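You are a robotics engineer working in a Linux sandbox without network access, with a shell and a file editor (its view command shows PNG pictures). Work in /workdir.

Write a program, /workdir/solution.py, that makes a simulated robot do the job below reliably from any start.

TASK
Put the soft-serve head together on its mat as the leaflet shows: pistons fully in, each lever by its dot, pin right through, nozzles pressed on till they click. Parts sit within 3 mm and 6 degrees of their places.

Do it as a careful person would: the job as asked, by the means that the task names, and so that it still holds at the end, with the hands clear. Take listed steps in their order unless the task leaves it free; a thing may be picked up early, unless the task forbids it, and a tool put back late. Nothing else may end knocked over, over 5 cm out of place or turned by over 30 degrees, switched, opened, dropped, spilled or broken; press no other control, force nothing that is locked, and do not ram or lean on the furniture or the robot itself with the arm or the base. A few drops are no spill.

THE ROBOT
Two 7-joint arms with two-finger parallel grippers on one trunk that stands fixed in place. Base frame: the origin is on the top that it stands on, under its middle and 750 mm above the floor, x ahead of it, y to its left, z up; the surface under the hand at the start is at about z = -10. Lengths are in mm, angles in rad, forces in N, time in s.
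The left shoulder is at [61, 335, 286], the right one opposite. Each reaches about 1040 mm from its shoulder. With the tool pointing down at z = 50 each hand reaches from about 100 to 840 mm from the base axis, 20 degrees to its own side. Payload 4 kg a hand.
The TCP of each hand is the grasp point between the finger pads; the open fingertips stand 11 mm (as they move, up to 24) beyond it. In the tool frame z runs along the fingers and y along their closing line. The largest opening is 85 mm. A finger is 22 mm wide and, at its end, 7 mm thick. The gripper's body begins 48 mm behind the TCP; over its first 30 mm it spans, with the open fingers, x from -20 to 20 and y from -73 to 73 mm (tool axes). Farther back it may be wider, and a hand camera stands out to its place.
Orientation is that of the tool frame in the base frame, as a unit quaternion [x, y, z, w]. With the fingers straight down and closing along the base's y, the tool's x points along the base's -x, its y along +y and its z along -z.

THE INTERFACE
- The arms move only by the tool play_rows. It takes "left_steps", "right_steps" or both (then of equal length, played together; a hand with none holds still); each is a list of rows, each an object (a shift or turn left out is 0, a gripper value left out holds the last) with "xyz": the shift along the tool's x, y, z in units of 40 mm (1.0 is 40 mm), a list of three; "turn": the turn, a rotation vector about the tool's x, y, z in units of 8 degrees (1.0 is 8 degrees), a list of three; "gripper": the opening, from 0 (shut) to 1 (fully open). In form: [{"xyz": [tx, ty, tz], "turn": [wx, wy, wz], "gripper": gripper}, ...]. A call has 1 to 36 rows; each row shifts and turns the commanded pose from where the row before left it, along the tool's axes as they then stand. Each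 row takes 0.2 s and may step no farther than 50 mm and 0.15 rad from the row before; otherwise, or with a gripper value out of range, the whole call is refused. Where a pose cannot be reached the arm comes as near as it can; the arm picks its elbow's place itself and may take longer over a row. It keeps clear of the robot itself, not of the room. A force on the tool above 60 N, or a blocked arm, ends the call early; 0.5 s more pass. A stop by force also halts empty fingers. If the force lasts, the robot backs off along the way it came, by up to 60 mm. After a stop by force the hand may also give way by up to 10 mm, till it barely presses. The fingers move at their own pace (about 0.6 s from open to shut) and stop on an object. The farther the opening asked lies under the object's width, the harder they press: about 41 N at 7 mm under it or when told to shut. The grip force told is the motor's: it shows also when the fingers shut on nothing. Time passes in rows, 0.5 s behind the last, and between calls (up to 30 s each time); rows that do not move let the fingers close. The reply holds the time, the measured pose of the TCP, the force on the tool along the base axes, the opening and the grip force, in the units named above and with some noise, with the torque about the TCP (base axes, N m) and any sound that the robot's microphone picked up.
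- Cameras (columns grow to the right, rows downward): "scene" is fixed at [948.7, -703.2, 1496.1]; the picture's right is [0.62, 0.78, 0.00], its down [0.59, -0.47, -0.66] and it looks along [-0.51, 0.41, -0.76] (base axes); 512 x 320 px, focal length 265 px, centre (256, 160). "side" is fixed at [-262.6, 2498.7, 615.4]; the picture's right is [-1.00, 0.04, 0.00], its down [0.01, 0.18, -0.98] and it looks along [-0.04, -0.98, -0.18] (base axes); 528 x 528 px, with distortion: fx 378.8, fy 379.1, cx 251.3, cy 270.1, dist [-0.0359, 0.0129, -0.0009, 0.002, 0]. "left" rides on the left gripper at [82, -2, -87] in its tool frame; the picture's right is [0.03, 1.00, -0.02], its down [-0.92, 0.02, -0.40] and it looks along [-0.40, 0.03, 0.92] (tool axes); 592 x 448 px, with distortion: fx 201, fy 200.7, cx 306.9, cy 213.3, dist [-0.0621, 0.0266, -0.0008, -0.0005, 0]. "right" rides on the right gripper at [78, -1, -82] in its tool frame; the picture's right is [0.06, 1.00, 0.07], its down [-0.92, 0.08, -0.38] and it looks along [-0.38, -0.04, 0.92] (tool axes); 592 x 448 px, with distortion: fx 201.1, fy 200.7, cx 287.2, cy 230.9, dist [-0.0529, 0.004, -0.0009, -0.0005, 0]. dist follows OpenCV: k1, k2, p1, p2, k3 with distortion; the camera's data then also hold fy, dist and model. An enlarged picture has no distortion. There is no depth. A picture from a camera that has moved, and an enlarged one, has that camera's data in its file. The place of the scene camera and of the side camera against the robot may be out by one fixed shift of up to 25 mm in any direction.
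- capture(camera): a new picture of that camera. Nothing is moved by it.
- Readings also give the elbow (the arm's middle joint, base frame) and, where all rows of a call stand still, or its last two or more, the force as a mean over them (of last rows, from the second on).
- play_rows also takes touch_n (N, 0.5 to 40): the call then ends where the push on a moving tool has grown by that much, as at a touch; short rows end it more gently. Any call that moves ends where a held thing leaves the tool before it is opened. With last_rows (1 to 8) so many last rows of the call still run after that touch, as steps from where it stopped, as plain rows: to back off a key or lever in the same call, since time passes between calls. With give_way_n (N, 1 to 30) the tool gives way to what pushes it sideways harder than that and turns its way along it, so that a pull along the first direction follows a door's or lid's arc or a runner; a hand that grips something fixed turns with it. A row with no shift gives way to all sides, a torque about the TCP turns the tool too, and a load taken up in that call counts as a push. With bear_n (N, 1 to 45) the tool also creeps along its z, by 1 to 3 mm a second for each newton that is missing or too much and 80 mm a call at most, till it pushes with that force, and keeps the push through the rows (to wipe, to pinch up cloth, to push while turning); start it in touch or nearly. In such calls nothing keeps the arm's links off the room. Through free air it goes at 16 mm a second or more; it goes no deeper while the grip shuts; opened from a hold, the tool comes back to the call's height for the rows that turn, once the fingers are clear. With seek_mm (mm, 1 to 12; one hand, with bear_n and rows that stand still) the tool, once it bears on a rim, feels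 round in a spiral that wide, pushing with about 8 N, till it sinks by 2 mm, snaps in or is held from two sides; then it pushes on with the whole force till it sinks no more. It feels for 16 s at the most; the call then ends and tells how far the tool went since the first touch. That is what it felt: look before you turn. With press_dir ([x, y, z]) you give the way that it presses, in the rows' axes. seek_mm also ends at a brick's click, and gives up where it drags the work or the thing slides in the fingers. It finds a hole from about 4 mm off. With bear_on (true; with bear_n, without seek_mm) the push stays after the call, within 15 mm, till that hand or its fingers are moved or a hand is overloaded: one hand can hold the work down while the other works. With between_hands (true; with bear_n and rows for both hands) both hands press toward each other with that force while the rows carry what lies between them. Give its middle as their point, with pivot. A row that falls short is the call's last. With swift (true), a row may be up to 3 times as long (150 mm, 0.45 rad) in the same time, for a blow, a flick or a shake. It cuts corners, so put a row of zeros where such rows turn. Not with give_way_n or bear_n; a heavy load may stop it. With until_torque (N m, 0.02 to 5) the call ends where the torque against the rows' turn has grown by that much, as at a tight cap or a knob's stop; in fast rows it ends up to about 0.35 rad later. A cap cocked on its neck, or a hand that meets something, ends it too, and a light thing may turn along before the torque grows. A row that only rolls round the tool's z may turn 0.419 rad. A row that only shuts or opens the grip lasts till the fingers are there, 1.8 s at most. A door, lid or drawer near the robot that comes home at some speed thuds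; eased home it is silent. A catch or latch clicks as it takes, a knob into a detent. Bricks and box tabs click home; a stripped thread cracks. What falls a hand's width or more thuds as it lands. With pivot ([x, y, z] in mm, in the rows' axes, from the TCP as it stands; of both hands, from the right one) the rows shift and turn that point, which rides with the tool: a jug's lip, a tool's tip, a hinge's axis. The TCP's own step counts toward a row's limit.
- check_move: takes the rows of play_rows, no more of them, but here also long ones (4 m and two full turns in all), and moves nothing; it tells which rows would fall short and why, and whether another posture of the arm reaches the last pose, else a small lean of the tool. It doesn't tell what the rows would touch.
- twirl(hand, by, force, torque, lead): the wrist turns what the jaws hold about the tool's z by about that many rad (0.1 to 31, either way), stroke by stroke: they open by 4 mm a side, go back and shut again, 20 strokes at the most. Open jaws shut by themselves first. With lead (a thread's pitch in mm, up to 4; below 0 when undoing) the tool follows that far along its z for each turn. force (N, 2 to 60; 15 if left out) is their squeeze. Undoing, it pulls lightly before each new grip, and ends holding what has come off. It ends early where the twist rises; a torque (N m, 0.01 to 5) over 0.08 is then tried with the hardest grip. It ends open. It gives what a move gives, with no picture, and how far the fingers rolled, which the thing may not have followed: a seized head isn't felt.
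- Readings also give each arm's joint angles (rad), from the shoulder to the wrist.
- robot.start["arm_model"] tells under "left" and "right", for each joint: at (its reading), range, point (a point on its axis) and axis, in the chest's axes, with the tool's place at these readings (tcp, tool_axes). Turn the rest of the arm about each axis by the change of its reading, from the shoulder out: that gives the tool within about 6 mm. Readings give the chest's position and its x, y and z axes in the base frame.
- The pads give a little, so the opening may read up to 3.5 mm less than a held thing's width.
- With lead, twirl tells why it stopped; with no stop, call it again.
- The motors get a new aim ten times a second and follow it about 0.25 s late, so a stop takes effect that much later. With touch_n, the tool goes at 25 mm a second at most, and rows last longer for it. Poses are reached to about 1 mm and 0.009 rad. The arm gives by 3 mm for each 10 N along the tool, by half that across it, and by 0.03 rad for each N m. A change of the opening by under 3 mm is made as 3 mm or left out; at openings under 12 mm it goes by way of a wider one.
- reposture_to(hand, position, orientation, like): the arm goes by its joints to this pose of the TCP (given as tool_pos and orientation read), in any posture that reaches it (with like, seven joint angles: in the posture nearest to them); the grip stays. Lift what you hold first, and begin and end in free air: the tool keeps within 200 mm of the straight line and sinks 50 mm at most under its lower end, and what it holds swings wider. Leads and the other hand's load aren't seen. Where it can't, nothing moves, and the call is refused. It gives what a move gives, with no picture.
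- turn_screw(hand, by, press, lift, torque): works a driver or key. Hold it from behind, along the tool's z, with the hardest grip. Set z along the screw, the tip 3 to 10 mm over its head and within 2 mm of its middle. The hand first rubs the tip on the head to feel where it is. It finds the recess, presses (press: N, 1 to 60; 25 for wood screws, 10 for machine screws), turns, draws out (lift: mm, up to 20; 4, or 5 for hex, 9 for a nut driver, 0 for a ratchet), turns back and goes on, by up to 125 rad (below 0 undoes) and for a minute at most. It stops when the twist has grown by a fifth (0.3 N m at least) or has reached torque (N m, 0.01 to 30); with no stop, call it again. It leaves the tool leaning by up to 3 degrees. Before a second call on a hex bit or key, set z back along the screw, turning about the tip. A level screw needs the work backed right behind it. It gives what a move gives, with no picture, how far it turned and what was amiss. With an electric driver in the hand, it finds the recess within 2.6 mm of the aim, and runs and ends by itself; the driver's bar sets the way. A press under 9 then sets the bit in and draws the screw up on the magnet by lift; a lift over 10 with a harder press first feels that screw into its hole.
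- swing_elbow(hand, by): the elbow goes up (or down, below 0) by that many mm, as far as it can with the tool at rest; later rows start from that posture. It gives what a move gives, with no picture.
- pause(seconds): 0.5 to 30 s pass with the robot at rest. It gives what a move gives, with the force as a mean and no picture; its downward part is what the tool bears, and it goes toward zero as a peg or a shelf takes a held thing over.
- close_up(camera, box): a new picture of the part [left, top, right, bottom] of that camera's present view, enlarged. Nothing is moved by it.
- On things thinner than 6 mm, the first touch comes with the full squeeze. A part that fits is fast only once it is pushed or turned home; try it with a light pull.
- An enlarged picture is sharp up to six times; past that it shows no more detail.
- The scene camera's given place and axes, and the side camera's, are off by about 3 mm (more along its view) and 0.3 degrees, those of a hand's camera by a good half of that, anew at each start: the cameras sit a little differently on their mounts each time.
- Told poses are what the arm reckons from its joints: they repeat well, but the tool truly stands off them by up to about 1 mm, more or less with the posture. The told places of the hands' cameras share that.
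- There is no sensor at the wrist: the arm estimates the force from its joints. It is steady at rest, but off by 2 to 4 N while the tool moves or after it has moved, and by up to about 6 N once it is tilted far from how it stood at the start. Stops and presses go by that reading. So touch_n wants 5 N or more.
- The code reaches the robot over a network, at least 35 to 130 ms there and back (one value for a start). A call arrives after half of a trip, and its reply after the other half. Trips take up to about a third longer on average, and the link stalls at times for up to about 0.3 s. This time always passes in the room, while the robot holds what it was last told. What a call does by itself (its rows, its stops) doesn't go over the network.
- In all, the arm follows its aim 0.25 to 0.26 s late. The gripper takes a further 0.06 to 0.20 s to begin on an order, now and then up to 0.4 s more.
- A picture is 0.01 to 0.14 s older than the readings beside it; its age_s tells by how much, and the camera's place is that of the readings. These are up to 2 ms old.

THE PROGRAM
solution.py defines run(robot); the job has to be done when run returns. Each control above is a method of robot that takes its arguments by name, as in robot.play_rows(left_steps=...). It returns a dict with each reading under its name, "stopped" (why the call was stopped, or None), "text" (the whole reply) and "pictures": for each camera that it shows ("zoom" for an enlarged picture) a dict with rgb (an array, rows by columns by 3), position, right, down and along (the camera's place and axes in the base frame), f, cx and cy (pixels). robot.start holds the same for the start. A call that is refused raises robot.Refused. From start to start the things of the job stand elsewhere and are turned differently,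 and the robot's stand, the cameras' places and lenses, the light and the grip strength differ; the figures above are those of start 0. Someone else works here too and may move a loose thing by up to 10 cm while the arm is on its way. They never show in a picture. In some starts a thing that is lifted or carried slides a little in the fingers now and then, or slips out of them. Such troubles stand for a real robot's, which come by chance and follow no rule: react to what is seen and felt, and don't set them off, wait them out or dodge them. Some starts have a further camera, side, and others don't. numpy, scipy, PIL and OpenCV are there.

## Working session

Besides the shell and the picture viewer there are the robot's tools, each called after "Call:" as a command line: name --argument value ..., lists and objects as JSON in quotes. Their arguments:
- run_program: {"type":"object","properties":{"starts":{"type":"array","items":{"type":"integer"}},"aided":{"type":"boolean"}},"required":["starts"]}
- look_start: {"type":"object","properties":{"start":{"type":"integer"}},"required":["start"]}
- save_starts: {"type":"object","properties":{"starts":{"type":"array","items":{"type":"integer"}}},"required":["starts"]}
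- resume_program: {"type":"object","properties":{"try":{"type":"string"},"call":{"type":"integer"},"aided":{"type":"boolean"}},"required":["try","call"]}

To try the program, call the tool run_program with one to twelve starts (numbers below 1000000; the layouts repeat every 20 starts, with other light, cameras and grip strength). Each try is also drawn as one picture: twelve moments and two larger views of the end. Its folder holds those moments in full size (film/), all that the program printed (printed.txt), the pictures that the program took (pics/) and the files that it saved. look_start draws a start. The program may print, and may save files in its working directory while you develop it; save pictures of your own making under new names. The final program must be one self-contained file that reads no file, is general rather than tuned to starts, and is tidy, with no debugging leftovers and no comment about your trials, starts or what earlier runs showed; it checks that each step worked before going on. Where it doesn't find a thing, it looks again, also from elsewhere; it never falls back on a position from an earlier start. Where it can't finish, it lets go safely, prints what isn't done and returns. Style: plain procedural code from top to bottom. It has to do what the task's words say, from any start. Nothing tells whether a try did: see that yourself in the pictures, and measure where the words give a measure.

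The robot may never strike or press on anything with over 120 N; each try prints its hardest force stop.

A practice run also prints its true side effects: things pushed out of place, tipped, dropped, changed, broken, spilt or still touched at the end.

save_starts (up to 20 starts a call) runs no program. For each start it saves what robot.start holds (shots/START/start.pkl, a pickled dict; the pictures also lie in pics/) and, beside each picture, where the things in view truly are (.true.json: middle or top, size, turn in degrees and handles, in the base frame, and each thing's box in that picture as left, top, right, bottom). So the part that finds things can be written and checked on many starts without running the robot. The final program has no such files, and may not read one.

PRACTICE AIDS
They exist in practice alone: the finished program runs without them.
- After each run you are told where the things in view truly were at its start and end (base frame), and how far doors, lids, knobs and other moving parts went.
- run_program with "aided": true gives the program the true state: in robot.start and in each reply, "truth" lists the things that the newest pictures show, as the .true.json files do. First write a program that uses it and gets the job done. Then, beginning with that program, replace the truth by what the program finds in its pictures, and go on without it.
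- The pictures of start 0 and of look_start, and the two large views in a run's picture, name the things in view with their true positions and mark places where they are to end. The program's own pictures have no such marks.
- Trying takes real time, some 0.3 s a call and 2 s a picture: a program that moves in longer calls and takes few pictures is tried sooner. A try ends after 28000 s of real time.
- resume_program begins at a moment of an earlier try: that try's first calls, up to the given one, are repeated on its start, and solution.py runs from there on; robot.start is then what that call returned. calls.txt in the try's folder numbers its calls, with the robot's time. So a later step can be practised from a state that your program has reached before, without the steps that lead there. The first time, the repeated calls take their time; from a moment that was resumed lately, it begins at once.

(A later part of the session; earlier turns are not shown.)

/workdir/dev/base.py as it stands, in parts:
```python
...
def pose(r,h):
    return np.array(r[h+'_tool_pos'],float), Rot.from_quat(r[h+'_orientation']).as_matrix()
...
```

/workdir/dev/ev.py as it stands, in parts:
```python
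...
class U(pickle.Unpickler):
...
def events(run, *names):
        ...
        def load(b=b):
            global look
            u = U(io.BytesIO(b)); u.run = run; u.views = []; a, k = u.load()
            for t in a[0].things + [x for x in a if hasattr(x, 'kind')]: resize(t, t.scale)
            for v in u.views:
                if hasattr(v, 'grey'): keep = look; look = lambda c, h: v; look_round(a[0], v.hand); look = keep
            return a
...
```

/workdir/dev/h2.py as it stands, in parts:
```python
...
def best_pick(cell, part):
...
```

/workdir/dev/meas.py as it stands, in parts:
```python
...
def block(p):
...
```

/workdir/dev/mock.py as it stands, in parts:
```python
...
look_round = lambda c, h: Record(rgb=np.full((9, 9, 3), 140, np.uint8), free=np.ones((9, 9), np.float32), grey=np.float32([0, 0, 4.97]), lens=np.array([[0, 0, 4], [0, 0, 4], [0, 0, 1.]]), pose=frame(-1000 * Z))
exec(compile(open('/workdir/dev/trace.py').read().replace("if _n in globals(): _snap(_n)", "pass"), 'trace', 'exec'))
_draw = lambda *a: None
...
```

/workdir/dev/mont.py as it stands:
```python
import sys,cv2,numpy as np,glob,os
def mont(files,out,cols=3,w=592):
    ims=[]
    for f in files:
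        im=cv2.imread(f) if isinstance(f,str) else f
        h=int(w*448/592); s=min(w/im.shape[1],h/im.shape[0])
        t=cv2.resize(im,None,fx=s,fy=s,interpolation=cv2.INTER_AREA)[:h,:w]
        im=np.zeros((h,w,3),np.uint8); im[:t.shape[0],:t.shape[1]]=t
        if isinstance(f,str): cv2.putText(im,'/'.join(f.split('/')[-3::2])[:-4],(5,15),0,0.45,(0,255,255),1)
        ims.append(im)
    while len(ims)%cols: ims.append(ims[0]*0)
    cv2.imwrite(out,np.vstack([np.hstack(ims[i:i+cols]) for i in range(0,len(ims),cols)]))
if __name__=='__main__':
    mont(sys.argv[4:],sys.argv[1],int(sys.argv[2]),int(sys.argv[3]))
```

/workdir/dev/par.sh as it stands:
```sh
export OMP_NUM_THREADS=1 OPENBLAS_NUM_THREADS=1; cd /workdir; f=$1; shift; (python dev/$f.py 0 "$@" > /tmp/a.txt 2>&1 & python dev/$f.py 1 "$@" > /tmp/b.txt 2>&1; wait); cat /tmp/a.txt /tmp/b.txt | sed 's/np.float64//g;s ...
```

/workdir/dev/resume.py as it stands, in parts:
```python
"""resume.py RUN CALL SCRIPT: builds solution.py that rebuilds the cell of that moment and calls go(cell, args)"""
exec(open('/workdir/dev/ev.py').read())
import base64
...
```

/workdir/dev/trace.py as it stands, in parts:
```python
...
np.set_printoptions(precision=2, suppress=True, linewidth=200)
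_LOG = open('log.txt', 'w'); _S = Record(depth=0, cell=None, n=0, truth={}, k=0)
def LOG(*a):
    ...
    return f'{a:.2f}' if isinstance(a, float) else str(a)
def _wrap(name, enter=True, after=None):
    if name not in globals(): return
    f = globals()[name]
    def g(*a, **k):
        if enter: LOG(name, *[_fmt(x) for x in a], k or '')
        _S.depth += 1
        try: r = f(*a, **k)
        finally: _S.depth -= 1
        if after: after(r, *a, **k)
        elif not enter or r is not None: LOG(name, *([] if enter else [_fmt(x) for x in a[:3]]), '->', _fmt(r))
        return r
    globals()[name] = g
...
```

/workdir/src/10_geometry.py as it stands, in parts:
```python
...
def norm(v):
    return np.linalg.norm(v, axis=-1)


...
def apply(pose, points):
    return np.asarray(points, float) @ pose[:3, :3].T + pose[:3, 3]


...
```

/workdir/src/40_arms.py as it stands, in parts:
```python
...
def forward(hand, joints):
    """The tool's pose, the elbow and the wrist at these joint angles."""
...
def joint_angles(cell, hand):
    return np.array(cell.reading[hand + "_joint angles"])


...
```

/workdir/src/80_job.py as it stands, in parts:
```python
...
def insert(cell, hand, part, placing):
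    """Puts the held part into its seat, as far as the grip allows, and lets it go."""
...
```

```bash
cd /workdir && for s in 36 39; do n=$(grep "fit_part  pin" runs/020_start$s/log.txt | head -1 | sed 's/.*#\([0-9]*\) .*/\1/'); python dev/lg.py 020_start$s $n $((n+34)) 'pick_up|close_on|let_go|brace|stand_aside|insert|search' | cut -c1-200; echo; done; grep -h "heard" runs/020*/log.txt | cut -d'T' -f3 | sort | uniq -c;  for s in 28 36 39; do python dev/lg.py 020_start$s 0 9999 | grep -B1 "heard: snap" | grep -v "heard\|--"; done
```

```text
673 #440 f block 0.75 g9 err[-0.9 0 0.4] 
673 #440 f yellow lever 0.51 g14 err[-0.2 0.2 -0.4] seat[0.6 0 -0.2] tilt[-0.5 -0.4] roll-2.7
673 #440 fit_part pink lever 
673 #440 best_pick pink lever -> {hand=left tool=<[-3.5 -2 79.8] z[0.2 0.1 -1] x[-0.8 -0.5 -0.3]> width=16.7 opening=32.7}
686 #445 f pink lever 0.60 g9 err[0.5 1.5 -0.6] 
    -87.3/0/y1
691 #449 grab left 16.9
692 #451 f pink lever 0.60 g1 moved [0.2 -0.1 -0.4] 0.8deg err[0.8 0.7 -0.8] 
696 #454 f block 0.75 g9 err[-1.2 0.6 0.4] 
696 #454 f pink lever 0.54 g1 moved [0.1 0.5 -0.4] 0.5deg err[1.1 1.8 -0.4] seat[-0.1 0.1 54.9] tilt[0.4 0.5] roll-0.1
700 #455 enter  [left right] pink lever
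700 #457 f block 0.72 g9 err[-0.5 0.9 0.4] 
700 #457 f pink lever 0.54 g1 moved [-0.8 -0.2 1] 1deg err[0.4 1.6 -0.1] seat[-1 -0.4 55.1] tilt[-0.6 0.2] roll-0.1
702 #460 f block 0.71 g9 err[-0.7 0.4 0.5] 
702 #460 f pink lever 0.48 g1 moved [-0.4 -0.3 0.4] 6.5deg err[0 0.3 0] seat[1.2 0.7 24] tilt[-1.8 -1.2] roll6.1
703 #463 f block 0.71 g9 err[-1 0.8 0.5] 
703 #463 f pink lever 0.54 g1 moved [-1.1 0.2 0.2] 3deg err[-0.9 0.4 0.5] seat[0.3 -0.3 24.6] tilt[0.2 -0.2] roll2.8
    !19.9/-0/y1
707 #468 f block 0.69 g9 err[0.1 0.8 0.5] 
707 #468 f pink lever 0.55 g1 moved [1.1 0.1 0] 0.8deg err[0.4 1.2 0.1] seat[-2.3 0.6 23.2] tilt[0.8 0.1] roll1
    0.3/-1/x2
711 #471 feed  left pink lever 
711 #471 press  
    0.3/1/z3 0.3/2/z5 0.3/-0/z2
713 #474 press -> False

780 #506 f block 0.71 g9 err[0.3 0.1 0.4] 
780 #506 f yellow lever 0.54 g14 err[0.2 -0.2 0.1] seat[0 0.1 -0.1] tilt[0.3 -0.1] roll0.2
780 #506 fit_part pink lever 
780 #506 best_pick pink lever -> {hand=right tool=<[-21.5 0 67.1] z[1 0 0] x[0 0 -1]> width=17.3 opening=33.3}
823 #510 f pink lever 0.61 g9 err[-0.1 -0.9 -0.5] 
    30.6/-0/z2
828 #514 grab right 17.2
830 #516 f pink lever 0.52 g1 moved [-0.2 0 -0.4] 0.6deg err[0.2 -0.8 -1.2] 
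830 #516 hand_over right pink lever 
830 #516 withdraw 
830 #516 fit_part pink lever 
830 #517 f pink lever 0.55 g1 moved [-0.1 -0.1 -0.4] 0.3deg err[0.1 -0.9 -1.6] 
830 #517 hand_over right pink lever 
830 #517 withdraw 
830 #517 lay_down right pink lever 

     12  play_rows heard: snap
    -188.4/-9/y-15 -187.8/-14/y-21 -187.1/-18/y-29
    -183.7/-9/y-15 -183.1/-14/y-21 -182.5/-19/y-27 -182.0/-24/y-33
    -174.7/-9/y-13 -174.2/-14/y-19 -173.6/-19/y-25 -172.4/-23/y-31
    1.4/-7/y-12
    2.6/-8/y-12
    2.6/-8/y-11
    1.8/-7/y-13 0.9/-12/y-17 -1.5/-14/y-20
    3.5/-9/y-12
    1.4/-7/y-8 0.0/-10/y-12Traceback (most recent call last):
  File "/workdir/dev/lg.py", line 19, in <module>
    p = nums(g[7]); pos = p[2] if 'seat' in g[7] else p[k]
                                                      ~^^^
IndexError: list index out of range
Traceback (most recent call last):
  File "/workdir/dev/lg.py", line 19, in <module>
    p = nums(g[7]); pos = p[2] if 'seat' in g[7] else p[k]
                                                      ~^^^
IndexError: list index out of range
```

```bash
cd /workdir && sed -i "s/p = nums(g\[7\]); /p = nums(g[7]) or [0,0,0]; /" dev/lg.py; for s in 36 39; do n=$(grep "fit_part  pin " runs/020_start$s/log.txt | head -1 | sed 's/.*#\([0-9]*\) .*/\1/'); python dev/lg.py 020_start$s $((n+1)) $((n+34)) 'pick_up|close_on|let_go|brace|stand_aside|insert|search' | cut -c1-200; echo; done; python dev/lg.py 020_start28 200 400 'follow block True|pick_up|close_on|let_go|brace|enter|feed|stand_aside|insert|press  |search' | cut -c1-200 | awk 'NR<16 || NR>38' | head -36
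```

```text
768 #511 f pin 0.48 g9 err[-0.4 -0.3 0.6] 
    36.1/-1/z1
772 #515 grab left 5.7
774 #517 f pin NO 0.37 g1 moved [0 0 0] 0deg err[-0.4 0.1 0.5] 
774 #517 f pin 0.39 g715 err[1.5 0 -2.9] 
784 #520 f block 0.68 g9 err[0.2 2.1 0.7] 
784 #520 f pin 0.54 g1 moved [-1.5 0 1.1] 3.7deg err[0.1 -0.2 -1.6] seat[0.7 20.6 158.6] tilt[0.9 3.8]
787 #521 enter  [left right] pin 
787 #523 f block 0.65 g9 err[0.2 1.6 0.7] 
787 #523 f pin NO 0.37 g1 moved [0 0 0] 0deg err[0.1 -0.3 -1.6] seat[0.4 20.6 158.9] tilt[0.4 3.8]
787 #523 f pin 0.47 g715 err[-0.8 -0.1 0.5] seat[0.9 20.9 158.2] tilt[0.2 4.9]
791 #526 f block 0.71 g9 err[-0.2 0.2 0.7] 
791 #526 f pin 0.46 g1 moved [0 -0.2 0.3] 0.7deg err[-0.5 -0.4 0.4] seat[-0.4 -0.7 156.1] tilt[-0.6 0.5]
    129.5/0/z-2
795 #530 f block 0.54 g9 err[-0.5 0.2 0.6] 
795 #530 f pin 0.66 g1 moved [0 -0.3 -0.4] 0.2deg err[-1.1 -0.7 0] seat[-0.1 0 129.6] tilt[0.3 -0.2]
795 #530 feed  left pin 
    107.2/-0/z-1
797 #532 f block 0.68 g9 err[-0.8 0.4 0.7] 
800 #536 f block 0.75 g9 err[-0.2 0.6 0.7] 
800 #536 f pin 0.59 g101 err[-0.6 -0.3 0.4] seat[0 0 107.9] tilt[0.1 -1.3]
800 #536 press_home pin 
811 #542 f block 0.77 g9 err[0.1 0.6 0.7] 

972 #583 f pin 0.54 g9 err[-0.3 -0.3 0.1] 
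    206.1/-1/y1
977 #587 grab left 6
978 #589 f pin 0.50 g1 moved [-0.1 -0.5 -0.3] 0.2deg err[-0.2 -0.1 0.9] 
982 #591 f block 0.68 g9 err[0.3 -0.7 0] 
982 #591 f pin 0.48 g1 moved [-0.1 -0.5 0] 0.6deg err[-0.3 -0.4 0] seat[-0.5 23.5 165.7] tilt[-0.1 0.6]
986 #592 enter  [left right] pin 
986 #594 f block 0.69 g9 err[0.4 -0.6 0.1] 
986 #594 f pin 0.43 g1 moved [0 0.1 0] 0.1deg err[-0.3 -0.9 0.3] seat[0 23.9 165.6] tilt[0 0.5]
988 #597 f block 0.67 g9 err[0.4 -0.5 0.2] 
988 #597 f pin 0.40 g1 moved [-0.8 -0.2 -0.1] 0.3deg err[-1 -0.5 0.8] seat[-0.7 0 159.8] tilt[0.2 0.1]
    134.8/-1/z2
992 #601 f block 0.57 g9 err[0.3 -0.2 0.1] 
992 #601 f pin 0.54 g1 moved [0.5 0.2 -0.1] 0.3deg err[-0.4 -0.7 0] seat[-0.2 -0.8 135.4] tilt[0.2 0.1]
992 #601 feed  left pin 
    89.3/-1/z3
996 #603 f block 0.50 g9 err[0.8 -0.2 -0.2] 
998 #607 f block 0.55 g9 err[0.5 -0.4 -0.1] 
998 #607 f pin 0.55 g105 err[-0.3 -0.6 -0.1] seat[0.7 1.4 90.3] tilt[0.2 -1.3]
998 #607 press_home pin 
1018 #614 f block 0.78 g9 err[0.4 0.2 0] 

338 #201 f nozzle 0.62 g1 moved [0.1 -0.1 -0.1] 0.5deg err[0.5 0.4 0.3] 
340 #203 f nozzle 0.57 g1 moved [-0.7 0.2 0.4] 0.3deg err[-0.1 0.6 0] seat[-0.8 -0.2 15.3] tilt[-0.4 -0.2]
    5.8/-6/y-9 4.6/-10/y-15 2.9/-13/y-20 -0.2/-15/y-23 -5.2/-16/y-25 -6.2/-20/y-30 -6.5/-25/y-38 -6.7/-30/y-46 -9.1/-33/y-50
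352 #214 TEXT play_rows stopped in row 2 (left hand): the arm was blocked (arm near the other arm); the commanded pose is now the measured 
    !-8.3/1/z-2 -6.8/-2/y-4
354 #215 press -> False
358 #220 f nozzle 0.50 g8 err[-0.4 0.3 0.7] seat[-0.1 -0.3 5.4] tilt[0.6 -1.1]
358 #220 press_home nozzle 
    -188.9/-4/y-7 -188.4/-9/y-15 -187.8/-14/y-21 -187.1/-18/y-29
374 #234 TEXT play_rows heard: snap
    -182.0/-19/y-32 -182.9/-1/y-4
376 #235 press -> True
380 #240 fit_part nozzle 
380 #240 best_pick nozzle -> {hand=right tool=<[22.9 0 14.6] z[-1 0 0] x[0 0 1]> width=29.3 opening=45.3}
384 #243 f nozzle 0.73 g9 err[0.3 0.1 -0.5] seat[24.1 -2.7 141.1] tilt[14.3 0.1]
    6.6/-6/y-8 5.7/-11/y-13 4.1/-14/y-19 2.1/-18/y-23 -2.2/-19/y-23 -4.6/-22/y-26 -4.9/-27/y-33 -5.1/-32/y-40 -5.4/-37/y-42
485 #326 TEXT play_rows stopped in row 2 (right hand): the arm was blocked; the commanded pose is now the measured one
    !-5.1/4/x-2 -4.5/-1/z-3
487 #327 press -> False
491 #332 f nozzle 0.39 g8 err[0.2 -0.3 0.6] seat[0.3 -0.8 6.5] tilt[0 0.1]
491 #332 press_home nozzle 
    -175.1/-4/y-6 -174.7/-9/y-13 -174.2/-14/y-19 -173.6/-19/y-25 -172.4/-23/y-31
510 #347 TEXT play_rows heard: snap
    -168.8/-25/y-31 -170.1/-1/y-2
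512 #348 press -> True
516 #353 fit_part stopper 
516 #353 best_pick stopper -> {hand=right tool=<[0 0 42.8] z[0 0 -1] x[0.3 -1 0]> width=15.6 opening=31.6}
527 #356 f stopper 0.60 g9 err[0.2 1.1 -0.6] 
    49.0/-0/z3
532 #360 grab right 15.1
534 #362 f stopper 0.64 g1 moved [0.1 0.4 -0.2] 3.9deg err[0.2 1.4 -0.6] 
540 #364 TEXT reposture_to stopped (right hand): the held thing left the tool; the commanded pose is now the measured one
542 #364 LOSE the stopper slipped out of the fingers
542 #364 withdraw 
542 #364 fit_part stopper 
542 #364 find_again stopper 
```

```bash
cd /workdir && grep -A9 "press_home  pin" runs/020_start36/log.txt | cut -c1-210 | head -10;  grep -A7 "press_home  pin" runs/020_start39/log.txt | cut -c1-210 | head -8; python dev/lg.py 020_start36 543 600 'search|withdraw' | cut -c1-120 | head -20; python dev/mont.py v/a.jpg 3 440 runs/020_start36/o0545.jpg runs/020_start39/o0617.jpg $(ls runs/020_start36/o05[5-7]*.jpg | head -1)
```

```text
 799.8 #536 c113 .  press_home  pin 
 799.8 #536 c113 . .  best_push  left <[800.9 181.2  50.4] z[1. 0. 0.] x[-0.  1. -0.]> -> <[808.4 181.2  71.9] z[ 0.26  0.   -0.97] x[0.97 0.   0.26]>
 803.7 #537 c113 . .  stand_aside  right -> True
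 806.1 #539 c113 . .  brace  right pin [<[801.4 181.2 120.2] z[ 0.26  0.   -0.97] x[0.97 0.   0.26]> <[808.4 181.2  71.9] z[ 0.26  0.   -0.97] x[0.97 0.   0.26]> <[700.5 180.8  71.9] z[ 0.26  0.   -0.97] x[0.97
 806.1 #539 c113 . . .  best_push  right <[522.3 179.6  36.4] z[-1. -0. -0.] x[-0. -0.  1.]> -> <[508.  173.8  58.1] z[ 0.14  0.26 -0.96] x[ 0.99 -0.03  0.13]>
 811.3 #542 c114 . . .  follow block True 0.77 [542] 9 moved [0.33 0.   0.  ] 0.2deg err[0.12 0.6  0.66] 
 813.8 #545 c114 . .  follow block False 0.00 [545] 9 moved [0. 0. 0.] 0.0deg err[0.12 0.6  0.66] 
 813.8 #545 c115 . .  follow block False 0.09 [545] 255 moved [18.51 17.98  0.  ] 5.0deg err[0.12 0.6  0.66] 
 813.8 #545 c115 . .  LOSE the block is no longer where it stood
 813.8 #545 c115  withdraw  
 998.5 #607 c168 .  press_home  pin 
 998.5 #607 c168 . .  best_push  right <[829.9 -76.5  54.9] z[ 1.    0.06 -0.  ] x[-0.06  1.    0.  ]> -> <[838.  -86.8  73.5] z[ 0.23  0.5  -0.84] x[ 0.97 -0.08  0.22]>
1008.5 #608 c168 . .  stand_aside  left -> True
1011.8 #610 c168 . .  brace  left pin [<[ 832.5 -111.3  115.3] z[ 0.23  0.5  -0.84] x[ 0.97 -0.08  0.22]> <[838.  -86.8  73.5] z[ 0.23  0.5  -0.84] x[ 0.97 -0.08  0.22]> <[747.9 -91.8  73.5] z[ 0.23  0.5  -0.84
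1011.8 #610 c168 . . .  best_push  left <[563.3 -92.6  39.5] z[-1.   -0.06  0.  ] x[0. 0. 1.]> -> <[549.1 -93.4  62. ] z[ 0.14  0.01 -0.99] x[0.99 0.06 0.14]>
1018.3 #614 c168 . . .  follow block True 0.78 [614] 9 moved [-0.06  0.57  0.08] 0.2deg err[ 0.38  0.19 -0.01] 
1020.9 #617 c168 . .  follow block False 0.00 [617] 9 moved [0. 0. 0.] 0.0deg err[ 0.38  0.19 -0.01] 
1020.9 #617 c170 . .  follow block False 0.06 [617] 255 moved [18.53 18.01 -0.  ] 5.0deg err[ 0.38  0.19 -0.01] 
814 #545 f block NO 0.00 g9 err[0.1 0.6 0.7] 
814 #545 f block NO 0.09 g255 err[0.1 0.6 0.7] 
814 #545 LOSE the block is no longer where it stood
818 #547 fit_part pin 
818 #547 find_again block 
824 #550 find_level block [view] -> True
824 #550 look_over list12 
824 #552 f block NO 0.37 g9 err[-1.6 3.1 -5] 
824 #552 f block NO 0.34 g255 err[-1.6 3.1 -5] 
824 #552 LOSE the block is no longer where it stood
835 #554 fit_part pin 
835 #554 find_again block 
846 #557 find_level block [view] -> True
846 #557 look_over list12 
854 #562 f block NO 0.38 g9 err[-2 1 -5.2] 
854 #562 f block NO 0.38 g255 err[-2 1 -5.2] 
854 #562 LOSE the block is no longer where it stood
860 #564 fit_part pin 
860 #564 find_again block 
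863 #566 find_level block [view] -> True
```

View /workdir/v/a.jpg

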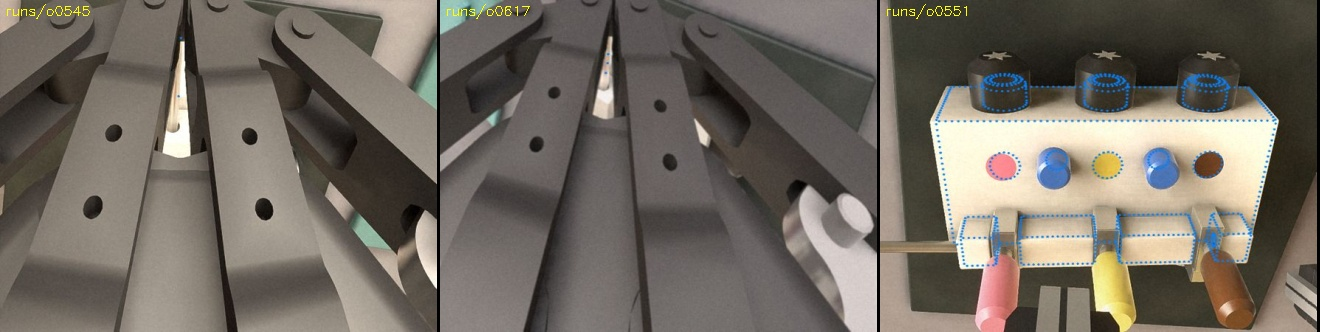

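```bash
cd /workdir && python dev/lg.py 020_start39 55 175 'follow block True|pick_up|close_on|let_go|brace|enter|feed|stand_aside|insert|press|search' | cut -c1-150 | grep -B7 -A12 "LOSE" | head -48; cat > /tmp/q.py <<'E'
exec(open('/workdir/dev/ev.py').read())
e=events('020_start28','best_pick')[-1]; cell,part=e.load(); _print=print
exec(open('/workdir/dev/trace.py').read().split('def _wrap')[0].replace("open('log.txt', 'w')","sys.stdout"))
exec(open('/workdir/dev/h2.py').read()); best_pick(cell,part)
E
python /tmp/q.py; HOOK=h2 bash dev/par.sh mock 9 32;  HOOK=h2 bash dev/par.sh mock 24 33
```

```text
171 #100 fit_part piston 
171 #100 best_pick piston -> {hand=left tool=<[17.8 -4.8 100.1] z[-0.8 0.2 -0.5] x[0.5 -0.1 -0.9]> width=22.4 opening=38.4}
181 #104 f piston 0.73 g9 err[-0.3 -0.1 0.2] seat[10.9 3.6 328.1] tilt[-12.3 0]
    628.3/0/x1
186 #108 grab left 22
188 #110 f piston 0.64 g1 moved [-0.5 0.4 -0.4] 0.7deg err[0.2 -0.3 0.1] 
191 #112 TEXT reposture_to stopped (left hand): the held thing left the tool; the commanded pose is now the measured one
196 #112 LOSE the piston slipped out of the fingers
196 #112 withdraw 
196 #112 fit_part piston 
196 #112 find_again piston 
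201 #118 recognise piston 0.7 [115, 118] <[642.9 403.9 2.8] z[-0.5 -0.9 0] x[0 0 1]> err[-0.1 0.7 0.6]
201 #118 best_pick piston -> {hand=left tool=<[15.3 0 89.5] z[-1 0 0] x[0 0 -1]> width=22.4 opening=38.4}
208 #121 f piston 0.73 g9 err[0 0.4 0.5] 
    615.2/1/x1
212 #125 grab left 22
214 #127 f piston 0.70 g1 moved [0.7 0 -0.3] 0.3deg err[-0.2 -0.2 0.2] 
222 #130 f piston 0.67 g1 moved [-0.3 0.2 0.3] 0.4deg err[-0.2 -0.6 0.1] 
229 #136 f piston 0.67 g1 moved [0.1 0 0] 0deg err[0 -0.4 0.2] 
231 #138 f piston 0.66 g1 moved [0.1 0 0.1] 0.1deg err[-0.3 0.1 0.2] seat[0.5 -0.2 70.7] tilt[-0.2 -0.1]
--
256 #159 f piston 0.57 g45 err[0.4 0 0.5] seat[0 0.2 0.3] tilt[-0.3 0.3]
256 #159 fit_part piston 
256 #159 best_pick piston -> {hand=left tool=<[20.2 0 101.1] z[-0.9 0 -0.5] x[0.5 0 -0.9]> width=22.4 opening=38.4}
267 #163 f piston 0.70 g9 err[-0.1 -0.6 0.2] 
    37.9/-0/z-2
271 #167 grab left 22.4
271 #168 TEXT play_rows stopped in row 4 (left hand): the held thing left the tool; the commanded pose is now the measured one
272 #168 LOSE the piston slipped out of the fingers
272 #168 withdraw 
272 #168 fit_part piston 
272 #168 find_again piston 
stopper <[ 544.8 -348.5   13.9] z[0.98 0.19 0.  ] x[-0.04  0.19  0.98]> low 8.469454271857938 board <[-34.4 -46.3  16.8] z[ 0.98 -0.18  0.  ] x[0.03 0.19 0.98]>
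[('selfo', 2), ('lever board', 8), ('floor lever board', 80), ('selfo lever board', 8), ('floor lever board arm', 16), ('floor selfo lever board', 60)]
brown lever <[ 557.8 -403.1   13.4] z[-0.37 -0.93 -0.01] x[-0.09  0.04 -1.  ]> low 10.646729772821992 board <[-42.2 -26.7  19.9] z[-0.53 -0.85 -0.01] x[-0.08  0.06 -1.  ]>
[('lever board', 84), ('floor lever board', 734), ('selfo lever board', 8), ('floor selfo selfc', 2), ('floor lever board arm', 160), ('floor selfo lever board', 56)]
pink lever <[ 581.3 -439.6   13.3] z[-1.   -0.07  0.01] x[-0.02  0.09 -1.  ]> low 10.75520825224742 board <[ -0.1 -43.3  19.9] z[-0.99 -0.16  0.01] x[-0.02  0.09 -1.  ]>
[('floor', 2), ('lever board', 98), ('lever board arm', 1), ('floor lever board', 824), ('selfo lever board', 8), ('floor lever board arm', 98)]
brown lever <[ 511.6 -222.1   10. ] z[0.7  0.71 0.01] x[ 0.07 -0.06 -1.  ]> low 9.959612249882742 board <[-89.7 -89.1  18.9] z[0.49 0.87 0.01] x[ 0.08 -0.04 -1.  ]>
[('floor', 2), ('lever board', 10), ('selfo selfc', 8), ('floor selfo', 4), ('floor pink lever', 2), ('floor lever board', 179)]
nozzle <[ 714.7 -202.9   23.5] z[ 0.17 -0.99  0.01] x[-0.12 -0.01  0.99]> low 12.223436842071047 board <[-3.4 72.  26.5] z[ 0.   -1.    0.01] x[-0.12  0.01  0.99]>
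[('lever board', 64), ('lever board arm', 19), ('floor lever board', 92), ('block lever board', 6), ('floor lever board arm', 105), ('brown lever lever board', 5)]
```

```bash
cd /workdir && cat > /tmp/q.py <<'E'
exec(open('/workdir/dev/ev.py').read())
def lever(hand,q,way):
    p=lambda q: apply(forward(hand,q)[0],18*Z)
    return np.array([(p(q+1e-4*e)-p(q))@way/1e-4 for e in np.eye(7)])/1000
for run,n,hand,d,F,sat in [('020_start25',90,'left',-Y,41,1),('020_start25',200,'left',-Y,38,1),('020_start25',152,'left',-Y,48,0),('020_start25',115,'left',-Y,46,.5),('020_start25',640,'right',-X,28,1),('020_start28',320,'right',Y,42,1),('020_start28',208,'right',Y,50,0),('020_start28',208,'left',-Y,44,1),('016_start25',337,'left',-Y,55,0),('016_start25',337,'right',Y,45,.5)]:
    cell=[e for e in events(run,'follow') if e.n<=n][-1].load()[0]
    print(run,n,hand,F,sat,(F*lever(hand,joint_angles(cell,hand),cell.block.pose[:3,:3]@d)).round(1),joint_angles(cell,hand))
E
python /tmp/q.py; grep "#9[2-5] \|#20[2-5] \|#64[1-4] " runs/020_start25/log.txt | grep glide | sed 's/ c[0-9]* [. ]*/ /' | cut -c8-125
```

```text
020_start25 90 left 41 1 [ 15.9  -6.3 -15.7 -12.  -10.2  -8.1   0. ] [ 0.46  1.02 -0.11  1.11 -0.09  1.26  0.94]
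020_start25 200 left 38 1 [ 19.   -4.  -16.   -7.  -10.7  -4.6   0. ] [ 0.28  1.13 -0.07  0.88 -0.32  1.31  1.19]
020_start25 152 left 48 0 [ 21.2  -6.7 -21.9 -14.3  -8.8  -5.2   0. ] [ 0.41  0.83 -0.03  1.52 -0.32  0.67  1.22]
020_start25 115 left 46 0.5 [ 17.9  -5.7 -18.7 -15.1  -8.6  -8.   -0. ] [ 0.48  0.67 -0.03  1.63 -0.14  0.76  1.01]
020_start25 640 right 28 1 [ 6.9  5.7 -7.5 13.4 -3.1  7.3 -0. ] [ 0.7   0.69  0.01  1.73  0.12  0.6  -0.64]
020_start28 320 right 42 1 [ 21.2  -3.4 -22.   -7.2  -9.5  -4.2   0. ] [ 0.44  0.81  0.02  1.52 -0.    0.81  1.26]
020_start28 208 right 50 0 [ 20.   -4.8 -23.  -10.7  -8.6  -5.3   0. ] [ 0.51  0.65  0.04  1.9  -0.04  0.59 -1.91]
020_start28 208 left 44 1 [ 14.2  -7.9 -16.  -17.7  -6.1  -7.8   0. ] [ 0.66  0.69  0.02  1.83 -0.23  0.54 -2.14]
016_start25 337 left 55 0 [ 20.8  -6.2 -23.8 -14.   -5.1  10.4  -0. ] [ 0.26  0.79 -0.05  1.93 -1.37  0.51 -0.79]
016_start25 337 right 45 0.5 [ 22.5  -2.9 -23.9  -6.1  -9.8  -4.1   0. ] [ 0.43  0.79 -0.    1.59  0.05  0.77  1.29]
#92 glide left 16 True off [ 1.15 20.26 -0.46] F [-6.73 33.96 11.  ] oth [ -7.32 -21.49   4.7 ] seat[ 0.56  3.08 -0.79
#93 glide left 16 True off [ 1.03 25.36 -0.66] F [-5.42 38.81  9.4 ] oth [ -9.92 -29.27   6.5 ] seat[ 0.55  4.35 -0.86
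#94 glide left 16 True off [ 1.02 30.45 -1.06] F [-4.62 40.6   7.9 ] oth [-12.01 -35.72   8.  ] seat[ 0.39  5.89 -0.91
#95 glide left 16 True off [ 0.99 34.78 -1.26] F [-4.04 41.01  8.  ] oth [-13.19 -39.78   8.8 ] seat[ 0.02  7.3  -1.01
#202 glide left 16 True off [ 0.54 21.34 -0.38] F [-4.15 31.18  5.3 ] oth [ -5.06 -17.94   4.4 ] seat[-0.81  2.42  0.1
#203 glide left 16 True off [ 1.02 26.23 -0.38] F [-9.38 35.32 10.5 ] oth [ -6.35 -23.71   5.3 ] seat[-0.65  3.84  0.0
#204 glide left 16 True off [ 1.11 31.19 -0.38] F [-12.34  38.5   12.4 ] oth [ -7.71 -29.37   6.3 ] seat[-0.73  5.42  
#205 glide left 16 True off [ 1.09 36.07 -0.08] F [-11.58  38.18  12.3 ] oth [ -6.76 -31.74   8.1 ] seat[-1.14  6.39 -
#641 glide left 16 True off [12.53  5.68  3.6 ] F [21.14 -0.01 -1.  ] oth [-16.06   0.14   5.7 ] [657.7 -73.6  85.3]
#642 glide left 16 True off [17.    6.93  4.6 ] F [25.77  0.5  -1.9 ] oth [-23.07  -1.32   8.4 ] [656.8 -72.3  86.3]
#643 glide left 16 True off [21.69  8.34  5.1 ] F [27.73  2.73 -0.3 ] oth [-25.64  -1.63   9.3 ] [656.1 -70.9  86.8]
#644 glide left 16 True off [27.34  8.09  4.1 ] F [28.14  2.06 -0.1 ] oth [-28.34  -2.03  10.6 ] [656.4 -71.2  85.8]
```

```bash
cd /workdir && ls -t v | tr '\n' ' ' | cut -c1-700; echo; ls runs | tr '\n' ' ' | cut -c1-900; grep -l leaflet dev/*.py; cat dev/e1.py | head -40
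```

```text
a.jpg a.png b.png 

002_start1 003_start1 005_start1 006_start1 007_start1 007_start18 008_start18 009_start1 010_start4 011_start0 011_start10 011_start11 011_start13 011_start14 011_start15 011_start19 011_start2 011_start3 011_start37 011_start7 011_start9 012_start1 012_start9 013_start1 014_start1 014_start24 014_start25 014_start26 014_start28 014_start32 014_start33 014_start36 014_start38 014_start39 014_start41 014_start57 015_start1 015_start9 016_start25 016_start36 017_start25 018_start25 019_start25 020_start25 020_start28 020_start36 020_start39 
dev/h2.py
dev/meas3.py
dev/t_find.py
dev/tl.py
dev/x2.py
dev/xcommon.py
def run(robot):
    S.r=robot.start; r0=S.r
    out={'truth':r0['truth']}
    def add(k,z): out.setdefault(k,[]).append(z)
    B=np.array(things(r0,'block')[0]['centre'])
    repo(robot,'left',[450,450,300],tool(0))
    repo(robot,'right',[470,-300,300],tool(-90))
    C=np.array([661,-394,15.])
    for yaw,tilt,tw in((-90,30,-90),(0,15,0),(0,25,180),(90,15,90)):
        R=tool(yaw,tilt,tw)
        if repo(robot,'right',aim(robot,'right',R,C,250),R): 
            S.r=robot.pause(seconds=0.5);add('lboard',zoom_on(robot,'right',C,140))
            for i,t in enumerate(things(r0,' lever')): add(t['name'],zoom_on(robot,'right',t['centre'],50))
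            for i,t in enumerate(things(r0,'stopper')[:1]+things(r0,'nozzle')[:2]): add(t['name']+str(i),zoom_on(robot,'right',t['centre'],40))
    for yaw,tilt,tw in((-90,40,-90),(-45,20,-45),(-135,20,-135),(0,20,180),(90,0,0)):
        R=tool(yaw,tilt,tw)
        if repo(robot,'right',aim(robot,'right',R,B,230),R): 
            S.r=robot.pause(seconds=0.5);add('block',zoom_on(robot,'right',B,95))
    repo(robot,'right',[470,-300,300],tool(0))
    for yaw,tilt,tw in((90,40,90),(45,20,45),(135,20,135),(0,20,180),(-90,0,0)):
        R=tool(yaw,tilt,tw)
        if repo(robot,'left',aim(robot,'left',R,B,230),R): 
            S.r=robot.pause(seconds=0.5);add('block',zoom_on(robot,'left',B,95))
    P=[t for t in r0['truth'] if t['name']=='piston'];pin=things(r0,'pivot')[0]
    C=np.array(P[1]['centre'])*0.67+0.33*np.array(pin['centre'])
    for yaw,tilt,tw in((90,25,90),(0,0,0),(0,40,180),(-90,15,-90)):
        R=tool(yaw,tilt,tw)
        if repo(robot,'left',aim(robot,'left',R,C,230),R): 
            S.r=robot.pause(seconds=0.5);add('pboard',zoom_on(robot,'left',C,140))
            add('piston',zoom_on(robot,'left',P[1]['centre'],55));add('pin',zoom_on(robot,'left',pin['centre'],90))
    repo(robot,'left',[640,230,260],tool(90,55,90))
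    repo(robot,'right',[600,-60,250],tool(-90,0,0))
    for g in (1,0.5,0.2,0):
        S.r=robot.play_rows(right_steps=[{'gripper':g}]);print(g,S.r['right_finger_gap'])
        z=zoom_on(robot,'left',[600,-60,330],110);z['other']=pose(S.r,'right');z['gap']=S.r['right_finger_gap'];add('grip',z)
        add('own',zoom_on(robot,'right',[600,-60,250],40))
    repo(robot,'right',[600,-60,250],tool(0,0,0))
    z=zoom_on(robot,'left',[600,-60,350],130);z['other']=pose(S.r,'right');z['gap']=S.r['right_finger_gap'];add('grip',z)
    pickle.dump(out,open('out.pkl','wb'))
```

```bash
cd /workdir && cat > /tmp/q.py <<'E'
import json,glob,numpy as np,sys
sys.path.insert(0,'dev'); from mont import mont
out=[]
for r in ('011_start3','011_start14'):
    fs=[(json.load(open(f)),f) for f in glob.glob(f'runs/{r}/pics/*zoom.json')]
    p,f=min(fs,key=lambda x:x[0]['along'][0]); out.append(f[:-4]+'png')
mont(out,'v/a.jpg',2,640)
E
python /tmp/q.py
```

```text
(no output)
```

View /workdir/v/a.jpg

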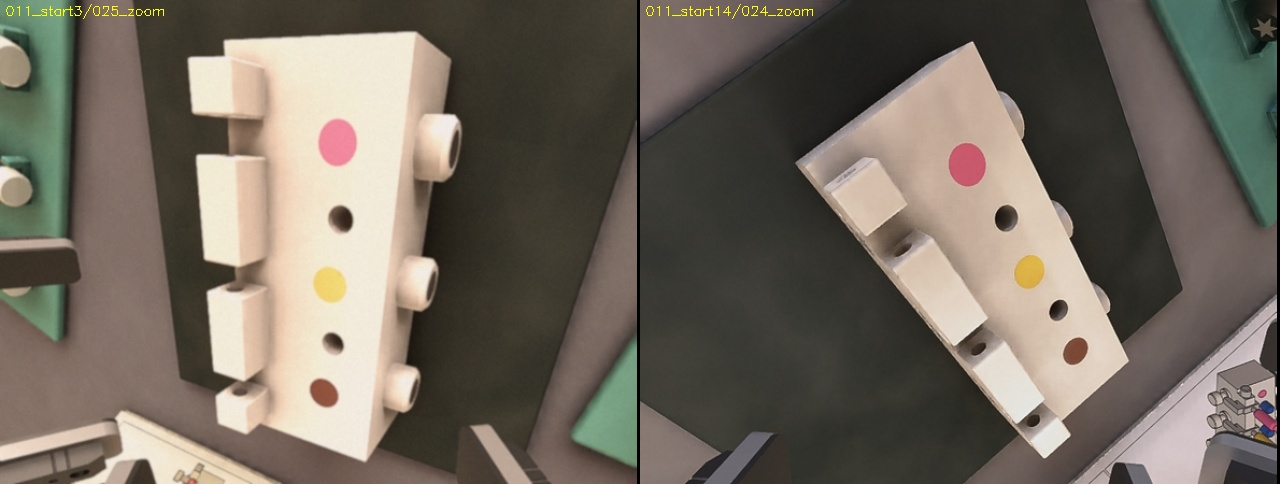

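```bash
cd /workdir && cat > /tmp/q.py <<'E'
import json,glob,numpy as np,sys
sys.path.insert(0,'dev'); from mont import mont
out=[]
for s in (3,):
    t=[t for f in glob.glob(f'shots/{s}/pics/*.true.json') for t in json.load(open(f))['things'] if 'leaflet' in t['name']][0]; c=np.array(t['centre'])
    fs=[(json.load(open(f)),f) for f in glob.glob(f'runs/011_start{s}/pics/*.json')]
    def sc(p):
        d=c-p['position']; n=np.linalg.norm(d); return d@p['along']/n+min(p['f']/n,1.2)*.2
    p,f=max(fs,key=lambda x:sc(x[0])); out.append(f[:-4]+'png'); print(f,p['position'],p['f'])
mont(out,'v/a.jpg',1,900)
E
python /tmp/q.py
```

```text
runs/011_start3/pics/000_scene.json [950.8, -1283.9, 774.0] 439.6
```

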